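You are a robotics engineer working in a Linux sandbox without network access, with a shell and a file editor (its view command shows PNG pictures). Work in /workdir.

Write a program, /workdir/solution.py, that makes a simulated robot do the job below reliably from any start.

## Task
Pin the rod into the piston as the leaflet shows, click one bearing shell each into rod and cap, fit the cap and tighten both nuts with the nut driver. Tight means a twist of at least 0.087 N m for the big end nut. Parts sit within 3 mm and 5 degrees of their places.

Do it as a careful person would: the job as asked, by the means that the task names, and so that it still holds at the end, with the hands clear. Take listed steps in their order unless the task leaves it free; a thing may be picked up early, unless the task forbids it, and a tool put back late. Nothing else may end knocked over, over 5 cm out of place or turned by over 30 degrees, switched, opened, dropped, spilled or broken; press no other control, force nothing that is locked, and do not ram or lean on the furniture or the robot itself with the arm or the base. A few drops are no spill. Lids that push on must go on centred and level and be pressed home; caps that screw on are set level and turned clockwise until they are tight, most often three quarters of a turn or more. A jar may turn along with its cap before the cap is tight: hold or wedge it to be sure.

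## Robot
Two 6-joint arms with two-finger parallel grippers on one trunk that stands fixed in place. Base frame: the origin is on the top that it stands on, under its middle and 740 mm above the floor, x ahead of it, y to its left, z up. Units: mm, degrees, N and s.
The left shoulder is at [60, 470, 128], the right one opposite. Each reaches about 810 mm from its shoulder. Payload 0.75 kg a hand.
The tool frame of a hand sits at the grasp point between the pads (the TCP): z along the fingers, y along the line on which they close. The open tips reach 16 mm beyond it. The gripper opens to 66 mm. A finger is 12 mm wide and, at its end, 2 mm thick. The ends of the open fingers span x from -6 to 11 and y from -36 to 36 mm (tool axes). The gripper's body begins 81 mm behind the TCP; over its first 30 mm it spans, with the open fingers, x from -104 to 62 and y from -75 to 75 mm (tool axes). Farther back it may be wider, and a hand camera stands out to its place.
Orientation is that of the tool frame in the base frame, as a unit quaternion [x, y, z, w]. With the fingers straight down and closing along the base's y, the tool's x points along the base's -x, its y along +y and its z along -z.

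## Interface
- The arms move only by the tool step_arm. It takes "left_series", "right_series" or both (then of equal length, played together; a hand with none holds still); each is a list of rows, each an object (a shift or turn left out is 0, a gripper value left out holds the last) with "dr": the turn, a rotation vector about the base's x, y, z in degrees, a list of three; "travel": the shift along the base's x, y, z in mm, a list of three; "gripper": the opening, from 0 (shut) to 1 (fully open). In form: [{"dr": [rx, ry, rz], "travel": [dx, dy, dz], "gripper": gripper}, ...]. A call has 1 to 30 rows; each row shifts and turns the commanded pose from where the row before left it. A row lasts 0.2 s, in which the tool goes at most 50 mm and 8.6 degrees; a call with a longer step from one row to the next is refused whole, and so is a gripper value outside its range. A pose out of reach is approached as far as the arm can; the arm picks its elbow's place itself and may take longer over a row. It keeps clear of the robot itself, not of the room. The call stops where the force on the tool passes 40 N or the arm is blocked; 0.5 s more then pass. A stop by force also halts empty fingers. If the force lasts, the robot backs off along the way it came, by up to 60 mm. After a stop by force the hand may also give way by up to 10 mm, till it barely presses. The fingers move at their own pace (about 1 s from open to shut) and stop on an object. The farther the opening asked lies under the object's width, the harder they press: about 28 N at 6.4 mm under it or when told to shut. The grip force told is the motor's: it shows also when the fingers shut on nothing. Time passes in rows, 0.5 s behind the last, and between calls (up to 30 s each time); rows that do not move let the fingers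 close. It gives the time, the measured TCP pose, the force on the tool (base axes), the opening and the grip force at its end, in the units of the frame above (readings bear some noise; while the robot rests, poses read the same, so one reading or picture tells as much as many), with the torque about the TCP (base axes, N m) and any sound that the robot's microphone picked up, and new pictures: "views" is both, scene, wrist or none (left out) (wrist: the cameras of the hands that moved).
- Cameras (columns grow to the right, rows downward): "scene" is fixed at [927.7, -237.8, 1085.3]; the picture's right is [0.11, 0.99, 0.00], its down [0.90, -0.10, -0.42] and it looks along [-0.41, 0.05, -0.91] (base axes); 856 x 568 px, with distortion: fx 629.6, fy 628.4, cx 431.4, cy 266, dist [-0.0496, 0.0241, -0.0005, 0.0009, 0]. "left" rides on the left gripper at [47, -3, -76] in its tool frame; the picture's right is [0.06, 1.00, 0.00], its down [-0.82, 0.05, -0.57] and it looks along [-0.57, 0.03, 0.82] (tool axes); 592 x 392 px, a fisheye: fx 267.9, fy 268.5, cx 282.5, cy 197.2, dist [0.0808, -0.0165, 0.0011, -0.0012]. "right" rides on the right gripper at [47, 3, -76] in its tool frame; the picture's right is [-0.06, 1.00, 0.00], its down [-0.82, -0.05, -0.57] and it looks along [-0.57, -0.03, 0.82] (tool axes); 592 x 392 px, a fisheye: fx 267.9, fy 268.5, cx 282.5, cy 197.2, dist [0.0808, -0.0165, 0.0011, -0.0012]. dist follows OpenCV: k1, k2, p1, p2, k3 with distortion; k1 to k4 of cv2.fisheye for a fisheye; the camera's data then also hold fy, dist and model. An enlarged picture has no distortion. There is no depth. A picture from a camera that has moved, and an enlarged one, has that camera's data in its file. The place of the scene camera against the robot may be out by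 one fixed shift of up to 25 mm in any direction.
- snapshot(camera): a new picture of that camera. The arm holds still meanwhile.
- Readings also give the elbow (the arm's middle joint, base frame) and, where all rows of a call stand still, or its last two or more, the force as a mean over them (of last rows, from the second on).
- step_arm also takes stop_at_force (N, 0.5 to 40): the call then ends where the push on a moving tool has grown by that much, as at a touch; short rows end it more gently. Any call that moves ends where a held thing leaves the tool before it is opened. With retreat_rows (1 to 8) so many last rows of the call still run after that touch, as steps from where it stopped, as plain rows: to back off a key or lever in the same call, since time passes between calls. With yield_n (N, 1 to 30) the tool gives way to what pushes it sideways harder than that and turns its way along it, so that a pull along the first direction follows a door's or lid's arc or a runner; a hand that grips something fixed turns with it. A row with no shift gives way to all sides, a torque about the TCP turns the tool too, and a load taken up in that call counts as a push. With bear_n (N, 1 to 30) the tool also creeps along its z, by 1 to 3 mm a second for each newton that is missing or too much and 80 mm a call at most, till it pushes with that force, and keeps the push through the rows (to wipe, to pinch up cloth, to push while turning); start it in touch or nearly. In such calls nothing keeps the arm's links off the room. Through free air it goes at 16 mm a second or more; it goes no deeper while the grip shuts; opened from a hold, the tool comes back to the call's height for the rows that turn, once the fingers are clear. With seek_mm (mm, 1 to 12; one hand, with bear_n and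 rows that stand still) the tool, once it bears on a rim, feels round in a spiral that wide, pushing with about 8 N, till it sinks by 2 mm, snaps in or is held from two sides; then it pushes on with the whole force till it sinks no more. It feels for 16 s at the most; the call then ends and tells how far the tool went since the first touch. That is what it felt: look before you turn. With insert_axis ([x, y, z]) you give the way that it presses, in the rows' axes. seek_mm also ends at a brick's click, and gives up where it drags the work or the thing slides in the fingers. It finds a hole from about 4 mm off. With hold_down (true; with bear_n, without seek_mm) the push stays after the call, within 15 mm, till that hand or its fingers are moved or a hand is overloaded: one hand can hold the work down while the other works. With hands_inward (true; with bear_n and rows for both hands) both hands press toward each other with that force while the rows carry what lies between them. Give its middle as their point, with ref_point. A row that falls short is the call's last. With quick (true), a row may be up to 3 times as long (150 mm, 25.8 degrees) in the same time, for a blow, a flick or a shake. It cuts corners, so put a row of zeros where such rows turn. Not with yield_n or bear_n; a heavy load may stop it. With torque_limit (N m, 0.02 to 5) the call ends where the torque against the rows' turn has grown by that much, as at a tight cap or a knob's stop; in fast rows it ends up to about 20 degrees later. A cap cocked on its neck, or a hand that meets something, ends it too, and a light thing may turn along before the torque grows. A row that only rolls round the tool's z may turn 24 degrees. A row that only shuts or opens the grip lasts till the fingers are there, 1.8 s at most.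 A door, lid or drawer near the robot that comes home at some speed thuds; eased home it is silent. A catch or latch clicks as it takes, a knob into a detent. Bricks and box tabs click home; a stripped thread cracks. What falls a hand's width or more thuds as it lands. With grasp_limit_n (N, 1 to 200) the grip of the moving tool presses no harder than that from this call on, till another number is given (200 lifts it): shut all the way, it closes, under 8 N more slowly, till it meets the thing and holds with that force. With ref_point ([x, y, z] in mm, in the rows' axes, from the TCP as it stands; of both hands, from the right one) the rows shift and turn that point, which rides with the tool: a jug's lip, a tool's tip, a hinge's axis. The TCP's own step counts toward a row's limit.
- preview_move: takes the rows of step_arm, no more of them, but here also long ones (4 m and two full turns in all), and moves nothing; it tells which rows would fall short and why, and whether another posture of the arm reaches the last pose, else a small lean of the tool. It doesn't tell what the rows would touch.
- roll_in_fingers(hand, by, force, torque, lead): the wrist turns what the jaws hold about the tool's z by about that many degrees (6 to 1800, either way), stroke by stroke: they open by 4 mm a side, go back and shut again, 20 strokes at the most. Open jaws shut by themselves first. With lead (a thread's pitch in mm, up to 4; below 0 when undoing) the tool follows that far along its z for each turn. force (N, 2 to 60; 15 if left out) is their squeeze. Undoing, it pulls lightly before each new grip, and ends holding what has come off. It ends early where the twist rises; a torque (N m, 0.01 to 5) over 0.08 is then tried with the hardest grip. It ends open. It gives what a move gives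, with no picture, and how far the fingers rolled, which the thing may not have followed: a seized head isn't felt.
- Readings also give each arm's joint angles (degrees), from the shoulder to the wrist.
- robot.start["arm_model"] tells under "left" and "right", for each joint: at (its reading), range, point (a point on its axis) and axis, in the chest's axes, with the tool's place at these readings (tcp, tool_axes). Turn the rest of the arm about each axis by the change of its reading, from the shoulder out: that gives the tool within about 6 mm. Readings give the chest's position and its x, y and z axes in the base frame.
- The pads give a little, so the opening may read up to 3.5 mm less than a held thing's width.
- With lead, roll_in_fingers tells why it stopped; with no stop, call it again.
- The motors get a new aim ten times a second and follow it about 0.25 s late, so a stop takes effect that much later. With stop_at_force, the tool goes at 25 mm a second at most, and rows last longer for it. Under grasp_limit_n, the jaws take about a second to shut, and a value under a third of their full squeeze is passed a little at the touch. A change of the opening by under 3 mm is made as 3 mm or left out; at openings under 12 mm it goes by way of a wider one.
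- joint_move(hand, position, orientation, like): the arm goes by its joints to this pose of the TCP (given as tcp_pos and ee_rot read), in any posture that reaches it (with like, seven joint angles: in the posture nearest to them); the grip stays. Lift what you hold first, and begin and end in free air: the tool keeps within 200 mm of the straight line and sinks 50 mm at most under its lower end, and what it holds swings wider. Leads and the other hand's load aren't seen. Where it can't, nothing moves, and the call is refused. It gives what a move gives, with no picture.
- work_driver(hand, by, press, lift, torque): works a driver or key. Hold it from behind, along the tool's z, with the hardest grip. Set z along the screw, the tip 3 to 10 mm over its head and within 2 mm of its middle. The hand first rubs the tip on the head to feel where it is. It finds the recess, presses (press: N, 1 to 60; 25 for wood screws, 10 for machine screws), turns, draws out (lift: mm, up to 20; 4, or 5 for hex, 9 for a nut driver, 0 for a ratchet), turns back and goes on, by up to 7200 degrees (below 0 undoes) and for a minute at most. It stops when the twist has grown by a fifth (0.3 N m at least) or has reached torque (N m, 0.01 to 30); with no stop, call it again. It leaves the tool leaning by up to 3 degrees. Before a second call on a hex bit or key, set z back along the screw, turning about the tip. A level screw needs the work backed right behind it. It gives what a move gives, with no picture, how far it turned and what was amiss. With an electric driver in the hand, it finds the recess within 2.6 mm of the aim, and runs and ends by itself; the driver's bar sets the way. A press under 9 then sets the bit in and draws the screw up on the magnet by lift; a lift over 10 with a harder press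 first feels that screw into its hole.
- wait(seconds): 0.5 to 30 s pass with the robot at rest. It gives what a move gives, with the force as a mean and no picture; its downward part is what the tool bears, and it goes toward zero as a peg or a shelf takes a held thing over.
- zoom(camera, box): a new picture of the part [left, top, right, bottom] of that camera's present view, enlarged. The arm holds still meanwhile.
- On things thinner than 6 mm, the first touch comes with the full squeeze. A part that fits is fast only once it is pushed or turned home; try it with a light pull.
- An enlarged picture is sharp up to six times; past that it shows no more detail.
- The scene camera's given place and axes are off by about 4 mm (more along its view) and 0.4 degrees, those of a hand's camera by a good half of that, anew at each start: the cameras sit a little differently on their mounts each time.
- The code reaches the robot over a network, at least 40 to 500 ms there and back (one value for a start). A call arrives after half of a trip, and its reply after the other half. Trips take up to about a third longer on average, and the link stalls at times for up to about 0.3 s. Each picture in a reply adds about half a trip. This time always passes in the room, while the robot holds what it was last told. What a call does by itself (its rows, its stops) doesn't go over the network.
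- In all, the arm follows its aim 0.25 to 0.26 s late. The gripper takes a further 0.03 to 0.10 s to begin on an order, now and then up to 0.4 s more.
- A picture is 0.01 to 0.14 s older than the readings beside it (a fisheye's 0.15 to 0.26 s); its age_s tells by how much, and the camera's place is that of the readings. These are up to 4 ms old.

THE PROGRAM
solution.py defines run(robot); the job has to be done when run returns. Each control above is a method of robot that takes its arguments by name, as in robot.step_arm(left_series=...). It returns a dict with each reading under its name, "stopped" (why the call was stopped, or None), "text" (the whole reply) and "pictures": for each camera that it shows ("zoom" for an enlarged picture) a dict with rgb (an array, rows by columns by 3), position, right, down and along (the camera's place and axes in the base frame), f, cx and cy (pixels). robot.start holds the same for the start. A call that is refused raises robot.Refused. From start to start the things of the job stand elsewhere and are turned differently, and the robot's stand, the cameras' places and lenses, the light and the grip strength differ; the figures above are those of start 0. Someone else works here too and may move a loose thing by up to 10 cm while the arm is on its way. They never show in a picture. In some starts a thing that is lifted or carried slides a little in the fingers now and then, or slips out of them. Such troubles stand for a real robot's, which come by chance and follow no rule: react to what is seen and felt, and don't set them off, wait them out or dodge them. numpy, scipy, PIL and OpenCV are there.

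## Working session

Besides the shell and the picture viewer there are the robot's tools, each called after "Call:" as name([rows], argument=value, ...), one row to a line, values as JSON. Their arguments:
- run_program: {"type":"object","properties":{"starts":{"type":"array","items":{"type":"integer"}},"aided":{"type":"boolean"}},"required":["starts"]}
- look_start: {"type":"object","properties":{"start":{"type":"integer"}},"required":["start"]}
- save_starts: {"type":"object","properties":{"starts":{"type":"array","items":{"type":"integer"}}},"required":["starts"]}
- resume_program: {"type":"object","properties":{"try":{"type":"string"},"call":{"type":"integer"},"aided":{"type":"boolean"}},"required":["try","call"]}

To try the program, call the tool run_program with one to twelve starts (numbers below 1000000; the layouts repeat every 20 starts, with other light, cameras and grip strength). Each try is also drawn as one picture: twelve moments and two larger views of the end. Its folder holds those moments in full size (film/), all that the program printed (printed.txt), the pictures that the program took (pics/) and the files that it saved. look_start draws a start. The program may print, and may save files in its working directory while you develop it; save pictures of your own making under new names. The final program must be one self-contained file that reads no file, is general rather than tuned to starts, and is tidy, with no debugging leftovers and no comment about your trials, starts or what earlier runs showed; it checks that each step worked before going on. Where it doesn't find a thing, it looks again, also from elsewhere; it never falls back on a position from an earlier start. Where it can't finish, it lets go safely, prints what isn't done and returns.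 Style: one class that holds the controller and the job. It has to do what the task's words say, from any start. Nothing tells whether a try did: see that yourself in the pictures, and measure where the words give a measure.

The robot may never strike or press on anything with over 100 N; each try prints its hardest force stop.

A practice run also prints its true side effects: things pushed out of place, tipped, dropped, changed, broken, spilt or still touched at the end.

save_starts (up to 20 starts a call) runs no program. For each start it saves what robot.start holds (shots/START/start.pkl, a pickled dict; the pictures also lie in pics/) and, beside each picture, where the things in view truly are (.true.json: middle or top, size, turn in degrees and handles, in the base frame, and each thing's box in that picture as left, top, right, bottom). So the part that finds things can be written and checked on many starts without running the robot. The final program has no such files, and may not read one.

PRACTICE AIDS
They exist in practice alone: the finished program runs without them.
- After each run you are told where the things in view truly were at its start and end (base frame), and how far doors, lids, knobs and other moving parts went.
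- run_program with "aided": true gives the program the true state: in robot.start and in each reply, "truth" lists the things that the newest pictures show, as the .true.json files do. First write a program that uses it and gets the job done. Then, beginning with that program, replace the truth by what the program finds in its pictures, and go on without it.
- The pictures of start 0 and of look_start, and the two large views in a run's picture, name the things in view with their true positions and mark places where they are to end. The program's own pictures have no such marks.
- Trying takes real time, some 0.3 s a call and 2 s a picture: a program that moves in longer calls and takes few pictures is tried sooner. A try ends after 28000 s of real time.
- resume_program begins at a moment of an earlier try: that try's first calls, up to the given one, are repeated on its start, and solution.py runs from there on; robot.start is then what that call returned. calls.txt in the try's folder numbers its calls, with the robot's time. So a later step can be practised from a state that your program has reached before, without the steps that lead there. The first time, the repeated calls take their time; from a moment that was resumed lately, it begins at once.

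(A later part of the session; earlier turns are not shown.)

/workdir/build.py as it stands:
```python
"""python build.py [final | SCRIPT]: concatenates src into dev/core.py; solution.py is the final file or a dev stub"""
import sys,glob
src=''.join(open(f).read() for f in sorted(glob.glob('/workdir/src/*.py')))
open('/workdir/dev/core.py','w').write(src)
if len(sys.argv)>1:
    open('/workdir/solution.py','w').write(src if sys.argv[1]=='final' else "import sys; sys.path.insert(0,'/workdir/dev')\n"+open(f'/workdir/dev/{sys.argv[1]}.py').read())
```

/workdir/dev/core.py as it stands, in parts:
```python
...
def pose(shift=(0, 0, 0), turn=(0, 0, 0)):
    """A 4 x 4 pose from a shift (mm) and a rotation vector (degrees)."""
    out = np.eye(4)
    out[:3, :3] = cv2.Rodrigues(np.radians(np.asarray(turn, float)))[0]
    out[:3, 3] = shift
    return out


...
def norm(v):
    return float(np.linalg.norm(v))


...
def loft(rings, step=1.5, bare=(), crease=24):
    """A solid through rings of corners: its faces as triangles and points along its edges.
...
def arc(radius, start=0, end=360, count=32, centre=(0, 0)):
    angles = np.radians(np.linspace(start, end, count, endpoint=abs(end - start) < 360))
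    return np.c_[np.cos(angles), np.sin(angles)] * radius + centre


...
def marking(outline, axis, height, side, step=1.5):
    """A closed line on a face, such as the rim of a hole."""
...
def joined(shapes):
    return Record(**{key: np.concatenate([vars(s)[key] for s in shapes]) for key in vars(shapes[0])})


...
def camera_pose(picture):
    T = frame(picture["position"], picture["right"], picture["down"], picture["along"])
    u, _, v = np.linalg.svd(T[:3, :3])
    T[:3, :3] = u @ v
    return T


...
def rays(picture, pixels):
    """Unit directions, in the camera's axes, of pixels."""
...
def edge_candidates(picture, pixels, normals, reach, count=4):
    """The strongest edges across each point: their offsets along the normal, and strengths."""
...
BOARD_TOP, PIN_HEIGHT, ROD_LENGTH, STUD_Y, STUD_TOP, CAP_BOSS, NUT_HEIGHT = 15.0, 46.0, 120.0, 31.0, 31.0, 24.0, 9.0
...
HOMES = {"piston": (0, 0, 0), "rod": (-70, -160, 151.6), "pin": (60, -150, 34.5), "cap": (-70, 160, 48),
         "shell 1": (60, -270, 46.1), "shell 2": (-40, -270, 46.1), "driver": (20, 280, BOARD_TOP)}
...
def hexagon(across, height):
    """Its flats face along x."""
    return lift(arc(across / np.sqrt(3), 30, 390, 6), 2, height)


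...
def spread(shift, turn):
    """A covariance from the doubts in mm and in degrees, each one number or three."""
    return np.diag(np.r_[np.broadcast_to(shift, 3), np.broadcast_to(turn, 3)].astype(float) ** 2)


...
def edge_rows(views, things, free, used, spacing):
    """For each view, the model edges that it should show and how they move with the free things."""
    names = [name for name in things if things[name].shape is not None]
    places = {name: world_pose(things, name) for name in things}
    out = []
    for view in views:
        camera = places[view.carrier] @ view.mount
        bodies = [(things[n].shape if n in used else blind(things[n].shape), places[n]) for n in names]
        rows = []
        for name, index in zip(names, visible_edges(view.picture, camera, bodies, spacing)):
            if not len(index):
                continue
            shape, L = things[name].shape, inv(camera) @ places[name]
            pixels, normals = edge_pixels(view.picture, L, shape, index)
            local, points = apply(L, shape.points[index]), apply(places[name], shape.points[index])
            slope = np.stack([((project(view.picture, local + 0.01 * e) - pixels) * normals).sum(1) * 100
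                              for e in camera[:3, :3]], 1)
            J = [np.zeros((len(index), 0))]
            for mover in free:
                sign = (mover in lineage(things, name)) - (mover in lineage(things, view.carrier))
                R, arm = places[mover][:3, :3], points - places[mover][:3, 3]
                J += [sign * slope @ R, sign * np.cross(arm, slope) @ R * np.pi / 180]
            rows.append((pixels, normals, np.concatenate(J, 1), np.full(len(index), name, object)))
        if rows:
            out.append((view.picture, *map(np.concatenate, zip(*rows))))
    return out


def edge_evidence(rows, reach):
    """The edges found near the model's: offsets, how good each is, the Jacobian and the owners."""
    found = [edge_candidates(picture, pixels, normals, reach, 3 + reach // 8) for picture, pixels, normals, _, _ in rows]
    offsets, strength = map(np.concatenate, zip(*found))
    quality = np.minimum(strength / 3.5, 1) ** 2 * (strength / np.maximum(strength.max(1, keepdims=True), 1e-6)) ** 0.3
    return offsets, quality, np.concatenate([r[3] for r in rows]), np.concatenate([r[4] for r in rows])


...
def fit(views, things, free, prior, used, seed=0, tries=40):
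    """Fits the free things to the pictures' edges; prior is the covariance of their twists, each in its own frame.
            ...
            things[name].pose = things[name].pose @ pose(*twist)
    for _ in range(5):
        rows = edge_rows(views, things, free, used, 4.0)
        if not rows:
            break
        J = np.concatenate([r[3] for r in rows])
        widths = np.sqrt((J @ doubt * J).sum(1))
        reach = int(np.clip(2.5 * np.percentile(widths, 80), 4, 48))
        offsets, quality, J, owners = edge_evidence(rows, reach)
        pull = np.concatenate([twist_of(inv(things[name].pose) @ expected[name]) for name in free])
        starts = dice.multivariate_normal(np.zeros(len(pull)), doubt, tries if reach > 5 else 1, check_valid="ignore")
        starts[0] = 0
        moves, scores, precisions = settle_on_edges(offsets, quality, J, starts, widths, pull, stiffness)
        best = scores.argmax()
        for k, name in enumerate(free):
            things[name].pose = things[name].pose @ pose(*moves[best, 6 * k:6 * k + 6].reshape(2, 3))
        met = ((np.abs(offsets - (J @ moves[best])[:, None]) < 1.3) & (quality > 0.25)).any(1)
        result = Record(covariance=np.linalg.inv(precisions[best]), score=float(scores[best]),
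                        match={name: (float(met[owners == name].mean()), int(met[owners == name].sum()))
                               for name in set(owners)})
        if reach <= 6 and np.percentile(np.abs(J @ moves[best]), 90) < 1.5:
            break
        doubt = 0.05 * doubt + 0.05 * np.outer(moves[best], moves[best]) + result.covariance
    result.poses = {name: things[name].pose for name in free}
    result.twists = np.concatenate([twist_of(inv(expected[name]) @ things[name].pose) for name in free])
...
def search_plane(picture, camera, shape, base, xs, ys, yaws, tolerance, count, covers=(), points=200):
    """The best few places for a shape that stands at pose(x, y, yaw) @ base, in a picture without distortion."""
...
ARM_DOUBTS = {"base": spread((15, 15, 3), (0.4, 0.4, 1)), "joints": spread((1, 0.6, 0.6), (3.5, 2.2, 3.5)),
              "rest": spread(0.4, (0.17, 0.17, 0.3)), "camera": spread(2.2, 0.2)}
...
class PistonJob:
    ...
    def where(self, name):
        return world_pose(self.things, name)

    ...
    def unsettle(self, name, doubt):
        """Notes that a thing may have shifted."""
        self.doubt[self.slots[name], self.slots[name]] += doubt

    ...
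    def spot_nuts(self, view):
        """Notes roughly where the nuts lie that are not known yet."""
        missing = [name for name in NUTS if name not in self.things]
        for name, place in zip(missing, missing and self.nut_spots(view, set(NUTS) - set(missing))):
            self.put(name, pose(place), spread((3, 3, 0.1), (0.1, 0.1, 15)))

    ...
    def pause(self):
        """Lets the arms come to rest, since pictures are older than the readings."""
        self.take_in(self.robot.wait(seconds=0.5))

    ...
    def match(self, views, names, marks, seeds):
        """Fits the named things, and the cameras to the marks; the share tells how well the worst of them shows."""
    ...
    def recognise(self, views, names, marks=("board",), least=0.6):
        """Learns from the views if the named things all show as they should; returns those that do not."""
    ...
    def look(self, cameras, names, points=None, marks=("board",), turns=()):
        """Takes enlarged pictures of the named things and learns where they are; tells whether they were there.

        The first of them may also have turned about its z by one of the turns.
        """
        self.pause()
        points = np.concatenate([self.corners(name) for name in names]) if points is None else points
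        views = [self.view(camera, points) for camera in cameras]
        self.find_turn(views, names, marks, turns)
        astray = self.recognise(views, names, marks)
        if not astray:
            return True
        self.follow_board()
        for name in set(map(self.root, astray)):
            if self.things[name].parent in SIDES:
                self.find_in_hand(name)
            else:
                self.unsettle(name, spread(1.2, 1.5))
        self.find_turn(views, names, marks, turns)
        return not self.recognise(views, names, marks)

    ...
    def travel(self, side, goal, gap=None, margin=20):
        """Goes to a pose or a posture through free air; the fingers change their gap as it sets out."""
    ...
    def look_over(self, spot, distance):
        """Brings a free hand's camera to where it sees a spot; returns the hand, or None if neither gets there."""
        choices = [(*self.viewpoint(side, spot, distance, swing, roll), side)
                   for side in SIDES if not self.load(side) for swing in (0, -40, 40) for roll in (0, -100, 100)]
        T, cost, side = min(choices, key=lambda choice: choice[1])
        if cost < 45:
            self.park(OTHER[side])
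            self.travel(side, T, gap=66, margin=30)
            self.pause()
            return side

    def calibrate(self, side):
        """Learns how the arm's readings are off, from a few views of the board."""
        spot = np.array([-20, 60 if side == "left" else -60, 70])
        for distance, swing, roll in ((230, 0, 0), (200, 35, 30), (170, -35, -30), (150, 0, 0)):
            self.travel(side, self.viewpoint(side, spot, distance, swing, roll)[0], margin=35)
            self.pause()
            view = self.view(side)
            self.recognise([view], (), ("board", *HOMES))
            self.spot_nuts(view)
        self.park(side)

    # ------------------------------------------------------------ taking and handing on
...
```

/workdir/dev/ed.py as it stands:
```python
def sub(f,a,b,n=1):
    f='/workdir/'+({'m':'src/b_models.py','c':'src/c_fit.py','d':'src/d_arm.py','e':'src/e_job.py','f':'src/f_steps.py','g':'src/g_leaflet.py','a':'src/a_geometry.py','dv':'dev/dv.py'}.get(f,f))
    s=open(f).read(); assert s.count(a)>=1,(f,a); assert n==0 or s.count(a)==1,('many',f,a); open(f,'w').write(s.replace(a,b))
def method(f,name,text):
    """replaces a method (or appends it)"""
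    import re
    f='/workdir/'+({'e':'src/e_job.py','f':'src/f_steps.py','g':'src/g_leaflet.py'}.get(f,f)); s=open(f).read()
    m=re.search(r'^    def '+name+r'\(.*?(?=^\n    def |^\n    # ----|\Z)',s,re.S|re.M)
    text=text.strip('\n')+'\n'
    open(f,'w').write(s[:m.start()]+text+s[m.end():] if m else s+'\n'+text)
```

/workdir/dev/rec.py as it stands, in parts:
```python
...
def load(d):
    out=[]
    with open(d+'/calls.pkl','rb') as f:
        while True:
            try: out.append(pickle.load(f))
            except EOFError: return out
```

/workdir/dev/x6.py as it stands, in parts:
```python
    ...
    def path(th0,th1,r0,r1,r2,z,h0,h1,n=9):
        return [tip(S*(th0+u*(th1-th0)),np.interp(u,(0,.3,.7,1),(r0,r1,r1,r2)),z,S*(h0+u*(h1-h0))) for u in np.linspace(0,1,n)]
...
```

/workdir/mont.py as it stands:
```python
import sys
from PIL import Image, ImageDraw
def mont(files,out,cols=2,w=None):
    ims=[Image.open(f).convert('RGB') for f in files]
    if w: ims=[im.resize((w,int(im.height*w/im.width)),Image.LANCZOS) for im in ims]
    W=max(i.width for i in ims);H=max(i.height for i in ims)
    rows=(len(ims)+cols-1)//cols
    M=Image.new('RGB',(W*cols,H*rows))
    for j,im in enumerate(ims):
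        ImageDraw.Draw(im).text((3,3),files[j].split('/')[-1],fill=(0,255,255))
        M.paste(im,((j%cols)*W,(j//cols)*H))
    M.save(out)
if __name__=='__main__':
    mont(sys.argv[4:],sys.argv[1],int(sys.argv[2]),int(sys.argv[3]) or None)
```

```bash
cd /workdir; for s in 7 11 15 16; do echo "## $s"; grep -v "^\[[0-9]* t[0-9]*\]       " runs/060_start$s/log.txt | awk '/checkpoint s1/,0' | grep -vE "travel|advance|look .* ok" | cut -c1-190; done
```

```text
## 7
[30 t51] checkpoint s1
[30 t51] inspect nut 1 [-138.   80.   20.]
[33 t57] rediscover nut 1 True [  3.2    3.14   0.04  -0.05  -0.   -16.26] 0.7s
[33 t57] located nut 1 [-134.8    82.64   15.04   -0.05   -0.    -16.26]
[33 t57] choose nut 1 ls 14.2 10 tilt 20 head -106 x [-0.26 -0.9   0.34] at [-133.   90.   34.] 0.1s
[43 t71] settle left 0.52 in 4
[45 t73] settle left 0.67 in 1
[46 t74] fingers left 0 -> 9.2 force 32.0
[51 t78] look left FAIL nut 1:0.58/78 0.5s
[53 t78] follow_board [ 0.29  1.3   0.   -0.   -0.   -0.04]
[54 t78] rediscover nut 1 True [-0.2  -0.15 -0.16  2.77  0.81 -0.22] 0.7s
[57 t85] look left FAIL nut 1:0.58/71 0.3s
[59 t85] follow_board [ 0.  0.  0. -0. -0.  0.]
[60 t85] rediscover nut 1 True [ 0.11 -0.12  0.16  0.27  0.07 -0.05] 0.7s
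[60 t85] look left FAIL nut 1:0.57/69 0.4s
[64 t93] fingers left 18 -> 18.2 force 0.2
[65 t94] choose nut 1 ld 3.9 10 tilt 44 head -98 x [ 0.1   0.71 -0.69] at [-127.   38.   34.] 0.1s
[73 t107] settle left 0.49 in 2
[75 t109] settle left 0.74 in 1
[76 t110] fingers left 0 -> 9.2 force 31.6
[81 t114] FETCHED nut 1 left
[88 t122] fingers left 18 -> 18.2 force 0.0
[90 t128] checkpoint s2
[90 t128] inspect nut 2 [ -34. -126.   20.]
[93 t137] rediscover nut 2 True [  2.81   2.64  -0.1   -0.09  -0.01 -13.39] 0.6s
[93 t137] located nut 2 [ -31.69 -123.36   14.9    -0.09   -0.01  -13.39]
[93 t137] choose nut 2 NONE 0.0 0.1s
[93 t137] shift nut 2 [ -31.69 -123.36   14.9 ]
[93 t137] choose pinch left 420.4 tilt 50 head -56 x [ 0.46 -0.47  0.76] at [ -38. -114.   29.] y [-0.78 -0.62  0.09] [ -51.   56.   51.   -7.   24. -169.]
[93 t137] choose pinch right 135.5 tilt 55 head 119 x [ 0.22 -0.54 -0.81] at [ -27. -130.   33.] y [-0.89 -0.44  0.06] [ 23.  66.  33.  52.  90. -99.]
[93 t137] TROUBLE Unfinished('no hand can reach the nut 2') check:2080 < shift:1975 < shift:90 < fetch:1938 < step:10
[98 t150] follow_board [ 0.01  0.01  0.    0.   -0.   -0.  ]
[99 t150] inspect nut 2 [ -32. -123.   19.]
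[103 t163] rediscover nut 2 True [-0.5   0.35  0.15  0.02 -0.03  1.48] 0.5s
[103 t163] located nut 2 [ -32.1  -122.9    15.04   -0.07   -0.04  -11.91]
[103 t163] choose nut 2 NONE 0.0 0.1s
[103 t163] shift nut 2 [ -32.1  -122.9    15.04]
[103 t163] choose pinch left 412.3 tilt 63 head -60 x [-0.44  0.24 -0.86] at [ -36. -113.   33.] y [ 0.78  0.58 -0.23] [-49.  54.  62. -82.  11.  79.]
[103 t163] choose pinch right 134.5 tilt 55 head 118 x [ 0.18 -0.55 -0.82] at [ -28. -130.   33.] y [-0.9  -0.42  0.08] [ 23.  66.  34.  53.  90. -98.]
[103 t163] TROUBLE Unfinished('no hand can reach the nut 2') check:2080 < shift:1975 < shift:90 < fetch:1938 < step:10
## 11
[30 t42] checkpoint s1
[30 t42] inspect nut 1 [ 24. 201.  20.]
[33 t50] rediscover nut 1 True [ 0.47 -3.32  0.08  0.04 -0.06 -6.16] 0.6s
[33 t50] located nut 1 [ 24.47 197.68  15.08   0.04  -0.06  -6.16]
[33 t50] choose nut 1 ls 14.3 10 tilt 25 head 24 x [0.83 0.37 0.42] at [ 16. 194.  33.] 0.1s
[40 t62] look left FAIL nut 1:0.60/72 0.4s
[42 t62] follow_board [ 0.54 -0.16  0.    0.    0.   -0.  ]
[42 t62] look left FAIL nut 1:0.60/72 0.5s
[46 t67] settle left 0.87 in 4
[49 t70] settle left 0.77 in 2
[50 t70] fingers left 0 -> 9.2 force 30.4
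[62 t83] fingers left 18 -> 18.1 force 0.0
[63 t84] choose nut 1 ld 5.1 10 tilt 44 head -71 x [-0.23  0.68 -0.69] at [-37. 291.  34.] 0.1s
[75 t97] settle left 0.68 in 6
[79 t100] settle left 0.73 in 3
[80 t101] fingers left 0 -> 9.2 force 29.9
[85 t105] FETCHED nut 1 left
[92 t111] fingers left 18 -> 18.1 force 0.0
[94 t116] checkpoint s2
[94 t116] inspect nut 2 [141. 219.   4.]
[97 t124] rediscover nut 2 True [ -4.45   4.07   0.02   0.09  -0.02 -13.75] 0.5s
[97 t124] located nut 2 [136.55 223.07   0.02   0.09  -0.02 -13.75]
[97 t124] choose nut 2 NONE 0.0 0.1s
[97 t124] shift nut 2 [136.55 223.07   0.02]
[97 t124] choose pinch left 21.5 tilt 27 head -63 x [-0.95  0.13 -0.27] at [138. 228.  21.] y [ 0.22  0.91 -0.35] [-24.  60.  35. -18.  64. -12.]
[97 t124] choose pinch right 6320.6 tilt 16 head 119 x [0.4  0.9  0.17] at [137. 217.  19.] y [ 0.91 -0.36 -0.21] [ 41.  73.  12.  19.  94. 160.]
[107 t138] settle left 0.65 in 4
[111 t141] settle left 0.82 in 3
[112 t142] fingers left 0 -> 0.0 force 23.2
[112 t142] TROUBLE Unfinished('the fingers missed the nut 2') grasp:1732 < shift:1977 < shift:90 < fetch:1938 < step:10
[115 t145] fingers left 17 -> 17.0 force 0.1
[120 t152] follow_board [-0.74  0.3  -0.   -0.    0.    0.16]
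[121 t152] inspect nut 2 [137. 224.   4.]
[124 t161] rediscover nut 2 True [  9.25  -6.99   0.03  -0.11   0.06 -24.43] 0.5s
[124 t161] located nut 2 [144.25 215.47   0.01  -0.1   -0.04 -37.33]
[124 t161] choose nut 2 ls 43.3 10 tilt 30 head -8 x [-0.86  0.11 -0.5 ] at [140. 216.  21.] 0.1s
[132 t172] settle left 0.68 in 2
[142 t180] settle left 1.80 in 9
[143 t182] fingers left 0 -> 9.2 force 30.4
[155 t195] fingers left 18 -> 18.1 force 0.0
[156 t196] choose nut 2 ld 5.2 10 tilt 44 head -72 x [-0.23  0.68 -0.69] at [-47. 248.  34.] 0.1s
[168 t211] settle left 0.83 in 6
[170 t213] settle left 0.43 in 1
[171 t214] fingers left 0 -> 9.2 force 30.2
[176 t218] FETCHED nut 2 left
[183 t224] fingers left 18 -> 18.1 force 0.1
[185 t229] checkpoint s3
## 15
[30 t46] checkpoint s1
[30 t46] inspect nut 1 [-118.   18.   20.]
[33 t53] rediscover nut 1 True [-1.19  3.92  0.02 -0.05 -0.02 20.59] 0.8s
[33 t53] located nut 1 [-119.69   21.92   15.02   -0.05   -0.02   20.59]
[33 t53] choose nut 1 ld 7.7 10 tilt 44 head -69 x [-0.25  0.67 -0.7 ] at [-122.   29.   34.] 0.1s
[41 t63] settle left 0.36 in 2
[43 t65] settle left 0.69 in 1
[44 t66] fingers left 0 -> 9.0 force 33.5
[49 t70] FETCHED nut 1 left
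[56 t79] fingers left 18 -> 18.2 force 0.0
[58 t84] checkpoint s2
[58 t84] inspect nut 2 [96.  0. 20.]
[62 t95] rediscover nut 2 True [-2.38  1.43 -0.02  0.01  0.07 41.41] 0.8s
[62 t95] located nut 2 [93.62  1.43 14.98  0.01  0.07 41.41]
[62 t95] choose nut 2 NONE 0.0 0.1s
[62 t95] shift nut 2 [93.62  1.43 14.98]
[62 t95] choose pinch left 38.8 tilt 57 head -80 x [ 0.21  0.57 -0.8 ] at [90. 10. 34.] y [0.97 0.01 0.25] [-33.  67.  32. -52.  49.  86.]
[62 t95] choose pinch right 6.0 tilt 54 head 88 x [ 0.21 -0.58 -0.79] at [92. -7. 34.] y [-0.98 -0.1  -0.18] [ 30.  66.  32.  49.  58. -87.]
[74 t122] settle right 0.60 in 4
[76 t124] settle right 0.77 in 1
[77 t125] fingers right 0 -> 10.2 force 33.1
[84 t137] look right FAIL board:0.86/98 nut 2:0.33/60 0.7s
[86 t137] follow_board [ 1.37 -0.77  0.   -0.    0.   -0.01]
[87 t137] rediscover nut 2 False  1.1s
[87 t137] look right FAIL board:0.84/95 nut 2:0.36/65 0.7s
[91 t145] fingers right 17 -> 17.3 force 0.0
[92 t146] shifted to [  21.31 -291.46   14.98]
[92 t146] inspect nut 2 [  21. -291.   19.]
[95 t152] rediscover nut 2 True [ 1.86  1.09  0.06 -0.01 -0.11  4.78] 0.7s
[95 t152] located nut 2 [  21.52 -289.32   15.05    0.05   -0.04   58.75]
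[95 t152] choose nut 2 rd 4.3 10 tilt 44 head 89 x [-0.02 -0.72 -0.7 ] at [  21. -297.   34.] 0.1s
[103 t162] settle right 0.55 in 2
[107 t165] settle right 0.25 in 3
[108 t166] fingers right 0 -> 9.0 force 32.9
[113 t170] FETCHED nut 2 right
[120 t177] fingers right 18 -> 18.2 force 0.0
[122 t182] checkpoint s3
## 16
[30 t41] checkpoint s1
[30 t41] inspect nut 1 [ 136. -106.    4.]
[33 t51] rediscover nut 1 True [ 0.41  1.57  0.02 -0.05  0.05 33.15] 0.6s
[33 t51] located nut 1 [ 136.91 -104.93    0.02   -0.05    0.05   33.15]
[33 t51] choose nut 1 NONE 0.0 0.1s
[33 t51] shift nut 1 [ 136.91 -104.93    0.02]
[33 t51] choose pinch left 9.4 tilt 24 head -123 x [-0.97  0.08  0.21] at [ 143. -100.   19.] y [ 0.01  0.94 -0.35] [-39.  62.  31. -16.  67. -76.]
[33 t51] choose pinch right 573.1 tilt 37 head 6 x [ 0.76 -0.38  0.53] at [ 127. -105.   17.] y [-0.27 -0.92 -0.27] [  42.   51.   57.   10.   37. -165.]
[41 t68] settle left 0.53 in 1
[43 t70] settle left 0.58 in 1
[44 t71] fingers left 0 -> 9.0 force 33.4
[51 t82] look left FAIL nut 1:0.42/54 0.4s
[53 t82] follow_board [ 0.56  0.42 -0.    0.    0.   -0.05]
[54 t82] rediscover nut 1 False  0.8s
[54 t82] look left FAIL nut 1:0.42/54 0.5s
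[58 t88] fingers left 17 -> 17.1 force 0.0
[59 t89] shifted to [68.59 83.86 15.02]
[59 t89] inspect nut 1 [69. 84. 20.]
[62 t94] rediscover nut 1 True [-1.57 -1.06  0.01 -0.03 -0.07 -3.54] 0.5s
[62 t94] located nut 1 [ 66.7   83.8   15.03  -0.07   0.   -35.99]
[62 t94] choose nut 1 ld 3.7 10 tilt 44 head 174 x [ 0.72 -0.08 -0.69] at [74. 83. 34.] 0.1s
[70 t105] settle left 0.76 in 2
[72 t107] settle left 0.22 in 1
[73 t108] fingers left 0 -> 9.2 force 33.4
[78 t111] FETCHED nut 1 left
[85 t118] fingers left 18 -> 18.2 force 0.2
[87 t124] checkpoint s2
[87 t124] inspect nut 2 [  42. -128.   20.]
[90 t133] rediscover nut 2 True [  2.05   0.49   0.05  -0.1   -0.01 -13.39] 0.4s
[90 t133] located nut 2 [  44.05 -127.01   15.05   -0.1    -0.01  -13.39]
[90 t133] choose nut 2 NONE 0.0 0.1s
[90 t133] shift nut 2 [  44.05 -127.01   15.05]
[90 t133] choose pinch left 9.2 tilt 44 head -139 x [-0.13 -0.79  0.59] at [  52. -120.   32.] y [-0.85  0.4   0.35] [ -42.   60.   39.  -40.   56. -142.]
[90 t133] choose pinch right 55.0 tilt 13 head 9 x [-0.48 -0.86 -0.14] at [  43. -124.   35.] y [-0.85  0.5  -0.17] [ 41.  45.  58.   5.  66. -64.]
[100 t149] settle left 0.43 in 4
[102 t151] settle left 0.34 in 1
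[103 t152] fingers left 0 -> 9.0 force 33.2
[110 t165] look left FAIL nut 2:0.26/39 0.4s
[112 t165] follow_board [ 0.02  0.01 -0.   -0.    0.   -0.01]
[113 t165] rediscover nut 2 True [-3.99 -1.82 -7.57  7.42 -0.52 -3.94] 0.8s
[113 t165] look left FAIL nut 2:0.35/56 0.5s
[117 t171] fingers left 17 -> 16.9 force 0.0
[118 t172] shifted to [ 15.51 124.79  15.05]
[118 t172] inspect nut 2 [ 16. 125.  20.]
[121 t178] rediscover nut 2 True [ 1.01  3.59 -0.04  0.05  0.03 -7.48] 0.5s
[121 t178] located nut 2 [ 18.82 126.51  15.    -0.05   0.02 -54.32]
[121 t178] choose nut 2 ld 4.2 10 tilt 46 head 156 x [ 0.63 -0.29 -0.72] at [ 26. 123.  34.] 0.1s
[131 t191] settle left 0.27 in 4
[133 t192] settle left 0.36 in 1
[134 t193] fingers left 0 -> 9.2 force 33.2
[139 t197] FETCHED nut 2 left
[146 t203] fingers left 18 -> 18.2 force 0.0
[148 t210] checkpoint s3
```

```bash
cd /workdir; awk '/inspect nut 2 \[141/,/TROUBLE/' runs/060_start11/log.txt | cut -c1-170; ls runs/060_start11 | grep look_ | tr '\n' ' '; python mont.py pics/m.png 2 800 runs/060_start11/look_0097*.jpg runs/060_start11/look_0100*.jpg runs/060_start11/look_0103*.jpg runs/060_start11/look_0040*.jpg runs/060_start7/look_0051*.jpg runs/060_start7/look_0057*.jpg
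```

```text
[94 t116] inspect nut 2 [141. 219.   4.]
[95 t123] travel left tilt 26 head -2 x [ 0.12 -0.99  0.08] at [104. 196.  89.] 0.1s
[97 t124] rediscover nut 2 True [ -4.45   4.07   0.02   0.09  -0.02 -13.75] 0.5s
[97 t124] located nut 2 [136.55 223.07   0.02   0.09  -0.02 -13.75]
[97 t124] choose nut 2 NONE 0.0 0.1s
[97 t124] shift nut 2 [136.55 223.07   0.02]
[97 t124] choose pinch left 21.5 tilt 27 head -63 x [-0.95  0.13 -0.27] at [138. 228.  21.] y [ 0.22  0.91 -0.35] [-24.  60.  35. -18.  64. -12.]
[97 t124] choose pinch right 6320.6 tilt 16 head 119 x [0.4  0.9  0.17] at [137. 217.  19.] y [ 0.91 -0.36 -0.21] [ 41.  73.  12.  19.  94. 160.]
[98 t131] travel left tilt 26 head -64 x [-0.96  0.13 -0.26] at [128. 245.  51.] 0.1s
[100 t132] look left ok nut 2:0.68/76 board:0.00/0 0.4s
[100 t132]       nut 2 [-0.12  1.27 -0.05 -0.09 -0.05  0.81]
[103 t134] look left ok nut 2:0.65/72 board:0.00/0 0.3s
[107 t138] settle left 0.65 in 4
[111 t141] settle left 0.82 in 3
[112 t142] fingers left 0 -> 0.0 force 23.2
[112 t142] TROUBLE Unfinished('the fingers missed the nut 2') grasp:1732 < shift:1977 < shift:90 < fetch:1938 < step:10
look_0006_left.jpg look_0009_left.jpg look_0012_left.jpg look_0015_left.jpg look_0019_right.jpg look_0022_right.jpg look_0025_right.jpg look_0028_right.jpg look_0033_left_re.jpg look_0037_left.jpg look_0040_left.jpg look_0042_left.jpg look_0042_scene.jpg look_0055_left.jpg look_0058_left.jpg look_0066_left.jpg look_0069_left.jpg look_0085_left.jpg look_0088_left.jpg look_0097_left_re.jpg look_0100_left.jpg look_0103_left.jpg look_0120_scene.jpg look_0124_left_re.jpg look_0127_left.jpg look_0130_left.jpg look_0148_left.jpg look_0151_left.jpg look_0159_left.jpg look_0162_left.jpg look_0176_left.jpg look_0179_left.jpg 
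```

View /workdir/pics/m.png

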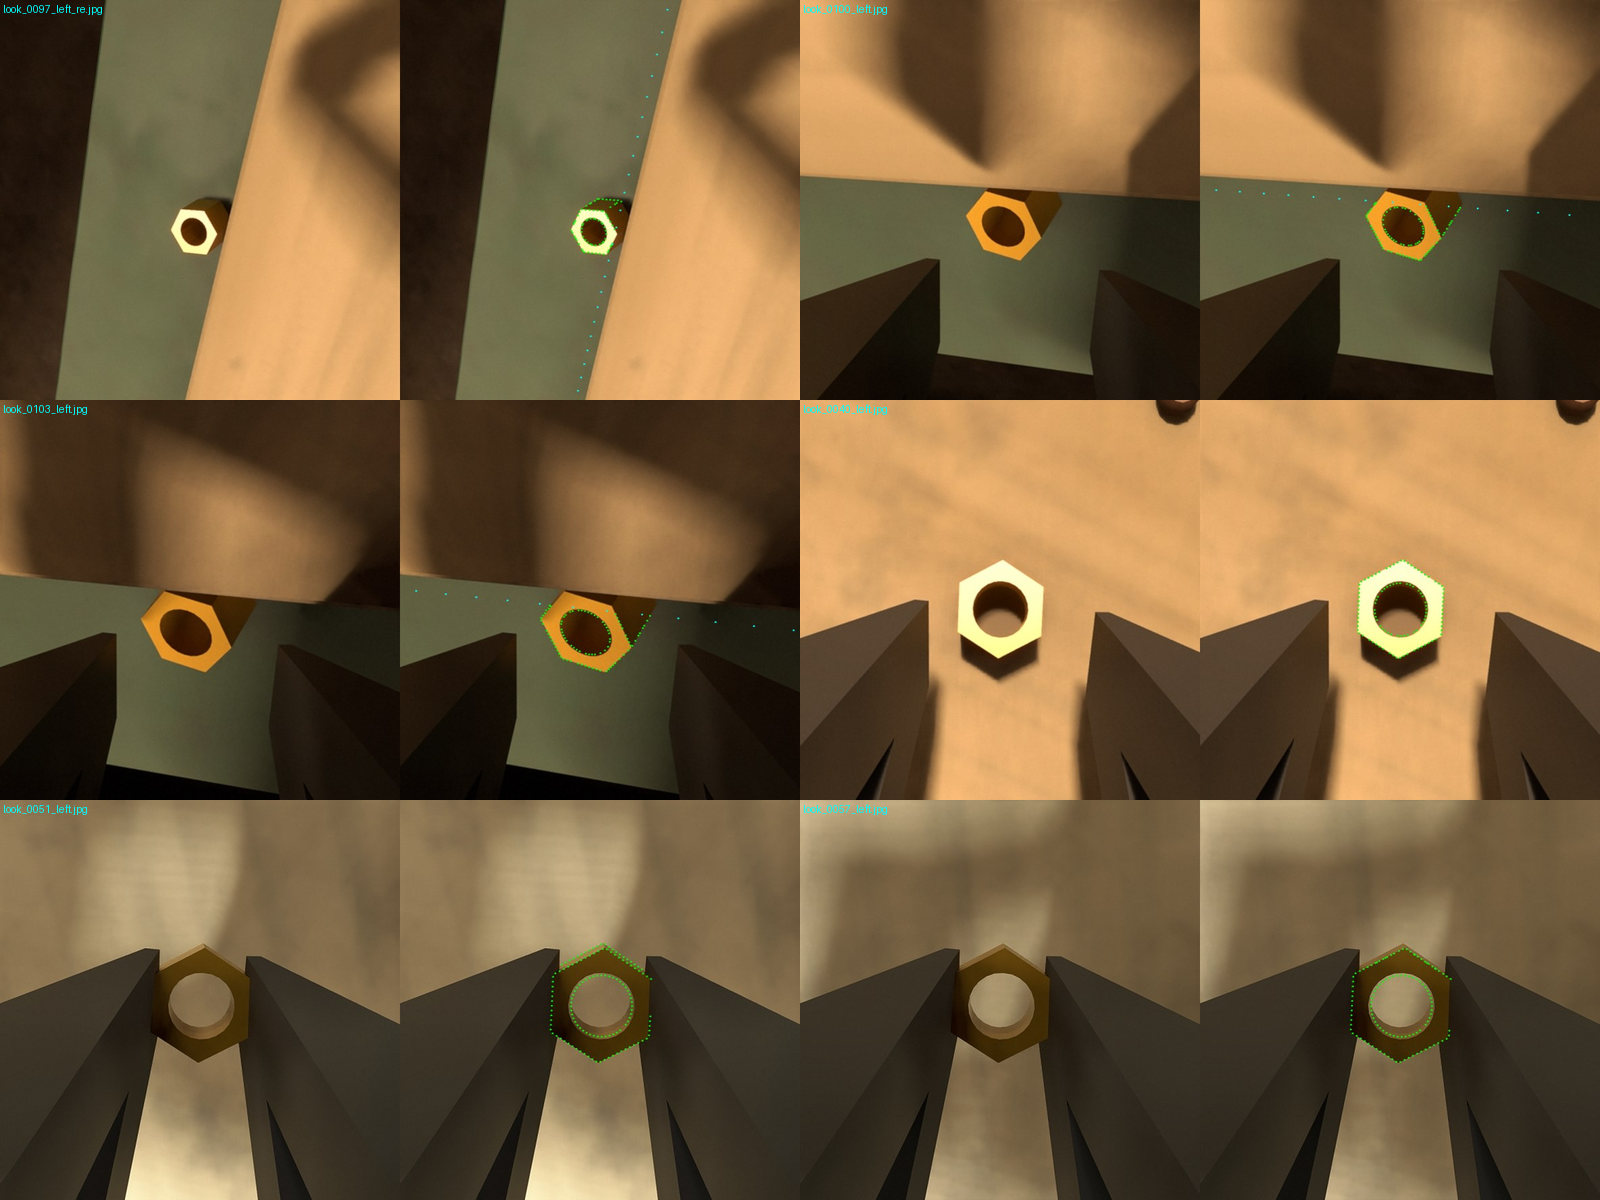

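```bash
cd /workdir/dev; python - <<'E'
from ed import *
sub('c','''            rows.append((pixels, normals, np.concatenate(J, 1), np.full(len(index), name, object)))''',
'''            rows.append((pixels, normals, np.concatenate(J, 1), np.full(len(index), name, object),
                         np.maximum(0.17 * np.linalg.norm(slope, axis=1), 1.3)))''')
sub('c','''"""For each view, the model edges that it should show and how they move with the free things."""''',
'''"""For each view, the model edges that it should show, how they move with the free things and how far off they may be."""''')
sub('c','''    """The edges found near the model's: offsets, how good each is, the Jacobian and the owners."""
    found = [edge_candidates(picture, pixels, normals, reach, 3 + reach // 8) for picture, pixels, normals, _, _ in rows]''',
'''    """The edges found near the model's: offsets, how good each is, the Jacobian, the owners and the tolerances."""
    found = [edge_candidates(*row[:3], reach, 3 + reach // 8) for row in rows]''')
sub('c','''    return offsets, quality, np.concatenate([r[3] for r in rows]), np.concatenate([r[4] for r in rows])''',
'''    return offsets, quality, *map(np.concatenate, list(zip(*rows))[3:])''')
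sub('c','offsets, quality, J, owners = edge_evidence(rows, reach)','offsets, quality, J, owners, tolerances = edge_evidence(rows, reach)')
sub('c','(J @ moves[best])[:, None]) < 1.3)','(J @ moves[best])[:, None]) < tolerances[:, None])')
sub('e','''            self.travel(side, T, gap=66, margin=30)
            self.pause()
            return side
''','''            self.travel(side, T, gap=66, margin=30)
            self.orient(side)
            return side

    def orient(self, side):
        """Learns from a wide view of the board where a hand truly is; returns that view."""
        self.pause()
        view = self.view(side)
        self.unsettle(side + " rest", 3 * ARM_DOUBTS["rest"])
        self.recognise([view], (), ("board", *(name for name in HOMES if self.at_home(name))))
        return view

    def at_home(self, name):
        return name in HOMES and name not in self.lost and norm(self.where(name)[:3, 3] - HOMES[name]) < 8
''')
sub('e','''            self.pause()
            view = self.view(side)
            self.recognise([view], (), ("board", *HOMES))
            self.spot_nuts(view)''','''            self.spot_nuts(self.orient(side))''')
E
cd ..; python build.py
cat > /tmp/q2.py <<'E'
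# nut hole radius / hex size from zoom pictures
import sys; sys.path.insert(0,'/workdir/dev')
from off import *
from rec import load
import core
res=[]
for run,ns in (('060_start11',(37,40,55,66,69,100,103,159,162)),('060_start7',(37,40,51,68,71,81)),('060_start15',(36,39,49,98,101,113)),('060_start16',(36,39,65,68,78))):
    for n in ns:
        f=glob.glob(f'/workdir/runs/{run}/pics/{n:03d}_zoom.png')+glob.glob(f'/workdir/runs/{run}/pics/{n:04d}_zoom.png')
        print(run,n,f)
E
ls runs/060_start11/pics | head -30; sed -n 1,40p dev/rec.py
```

```text
000_left.json
000_left.png
000_right.json
000_right.png
000_scene.json
000_scene.png
001_scene.json
001_scene.png
008_left.json
008_left.png
011_left.json
011_left.png
015_left.json
015_left.png
018_left.json
018_left.png
023_right.json
023_right.png
027_right.json
027_right.png
030_right.json
030_right.png
034_right.json
034_right.png
036_scene.json
036_scene.png
040_zoom.json
040_zoom.png
046_zoom.json
046_zoom.png
import pickle, time
class Rec:
    """dev only: records calls and replies"""
    def __init__(s, robot):
        s.r=robot; s.start=robot.start; s.Refused=robot.Refused; s.f=open('calls.pkl','wb'); s.n=0
        s.put('start',{},robot.start,0)
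    def put(s,name,kw,r,dt):
        q=dict(r); q['pictures']={c:{k:v for k,v in p.items() if k!='rgb'} for c,p in r.get('pictures',{}).items()}
        pickle.dump((s.n,name,kw,q,dt),s.f); s.f.flush(); s.n+=1
    def __getattr__(s,name):
        def f(**kw):
            t=time.time()
            r=getattr(s.r,name)(**kw); s.put(name,kw,r,time.time()-t); return r
        return f
def load(d):
    out=[]
    with open(d+'/calls.pkl','rb') as f:
        while True:
            try: out.append(pickle.load(f))
            except EOFError: return out
```

```bash
cd /workdir; grep -n "def loadpic" -A8 dev/tools.py; cat > /tmp/q2.py <<'E'
import sys; sys.path.insert(0,'/workdir/dev')
from off import *
from rec import load
def nut(r,af=10):
    holes = [marking(arc(r, count=24), 2, height, side, step=0.5) for height, side in ((0, -1), (NUT_HEIGHT, 1))]
    return joined([loft([hexagon(af, 0), hexagon(af, NUT_HEIGHT)], step=0.5), *holes])
for run,ns in (('060_start11',(40,69,162)),('060_start7',(40,71)),('060_start15',(39,101)),('060_start16',(68,))):
    C=load('/workdir/runs/'+run); files=sorted(glob.glob(f'/workdir/runs/{run}/pics/*_zoom.png'),key=lambda f:int(os.path.basename(f).split('_')[0]))
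    zs=[c for c in C if c[1]=='zoom']
    for n in ns:
        k=[i for i,c in enumerate(zs) if c[0]==n]
        if not k: print('no',run,n); continue
        p=dict(zs[k[0]][3]['pictures']['zoom']); p['rgb']=np.array(Image.open(files[k[0]]).convert('RGB'))
        cam=camera_pose(p); ray=cam[:3,:3]@rays(p,[[296,296]])[0]; c=cam[:3,3]+ray*(20-cam[2,3])/ray[2]
        best=None
        for g in (5,10,15,20,25):
          for T,s in search_plane(p,cam,nut(3),pose(g*Z),c[0]+np.arange(-12,12,0.5),c[1]+np.arange(-12,12,0.5),np.arange(0,60,6),3,1):
            if best is None or s>best[1]: best=(T,s)
        out=[]
        for r in (2.8,2.9,3.0,3.1,3.2):
            th={'cam':Record(pose=cam,parent=None,shape=None),'nut':Record(pose=best[0],parent=None,shape=nut(r))}
            f=max((fit([Record(picture=p,carrier='cam',mount=np.eye(4))],th,['nut'],spread((1,1,3),4),{'nut'},sd) for sd in range(4)),key=lambda f:f.score)
            out.append('%.1f: %.0f %.2f'%(r,f.score,f.match['nut'][0]))
        print(run,n,' | '.join(out))
E
python /tmp/q2.py
```

```text
4:def loadpic(path):
5-    p=json.load(open(path.replace('.png','.json')))
6-    p={k:(np.array(v) if isinstance(v,list) else v) for k,v in p.items()}
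7-    p['rgb']=np.array(Image.open(path).convert('RGB')); p['name']=path
8-    return p
9-def overlay(pic,cam,bodies,scale=1,spacing=3,colors=None):
10-    im=pic['rgb'].copy()
11-    if scale!=1: im=cv2.resize(im,None,fx=scale,fy=scale,interpolation=cv2.INTER_CUBIC)
12-    vis=visible_edges(pic,cam,bodies,spacing)
060_start11 40 2.8: 41 0.88 | 2.9: 45 0.81 | 3.0: 43 0.72 | 3.1: 43 0.88 | 3.2: 51 1.00
060_start11 69 2.8: 63 0.89 | 2.9: 64 0.91 | 3.0: 66 0.96 | 3.1: 71 0.98 | 3.2: 79 1.00
060_start11 162 2.8: 62 0.88 | 2.9: 63 0.89 | 3.0: 64 0.94 | 3.1: 68 0.98 | 3.2: 76 1.00
no 060_start7 40
060_start7 71 2.8: 25 0.42 | 2.9: 26 0.49 | 3.0: 30 0.60 | 3.1: 35 0.59 | 3.2: 37 0.60
060_start15 39 2.8: 63 0.88 | 2.9: 64 0.91 | 3.0: 66 0.94 | 3.1: 70 0.97 | 3.2: 76 1.00
060_start15 101 2.8: 27 0.49 | 2.9: 29 0.52 | 3.0: 36 0.46 | 3.1: 32 0.51 | 3.2: 35 0.58
060_start16 68 2.8: 38 0.72 | 2.9: 40 0.68 | 3.0: 52 0.90 | 3.1: 56 0.96 | 3.2: 64 0.98
```

```bash
cd /workdir; sed -i 's/(2.8,2.9,3.0,3.1,3.2)/(3.15,3.2,3.25,3.3,3.35)/; s/%.1f: /%.2f: /' /tmp/q2.py; python /tmp/q2.py
```

```text
060_start11 40 3.15: 45 1.00 | 3.20: 51 1.00 | 3.25: 62 1.00 | 3.30: 60 1.00 | 3.35: 48 1.00
060_start11 69 3.15: 75 1.00 | 3.20: 79 1.00 | 3.25: 82 1.00 | 3.30: 82 1.00 | 3.35: 77 1.00
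060_start11 162 3.15: 72 1.00 | 3.20: 76 1.00 | 3.25: 80 1.00 | 3.30: 82 1.00 | 3.35: 77 1.00
no 060_start7 40
060_start7 71 3.15: 36 0.59 | 3.20: 37 0.60 | 3.25: 38 0.60 | 3.30: 38 0.57 | 3.35: 37 0.56
060_start15 39 3.15: 73 0.99 | 3.20: 76 1.00 | 3.25: 79 1.00 | 3.30: 81 1.00 | 3.35: 79 1.00
060_start15 101 3.15: 33 0.57 | 3.20: 35 0.58 | 3.25: 36 0.57 | 3.30: 36 0.56 | 3.35: 35 0.54
060_start16 68 3.15: 59 0.98 | 3.20: 64 0.98 | 3.25: 69 0.98 | 3.30: 70 0.98 | 3.35: 66 0.98
```

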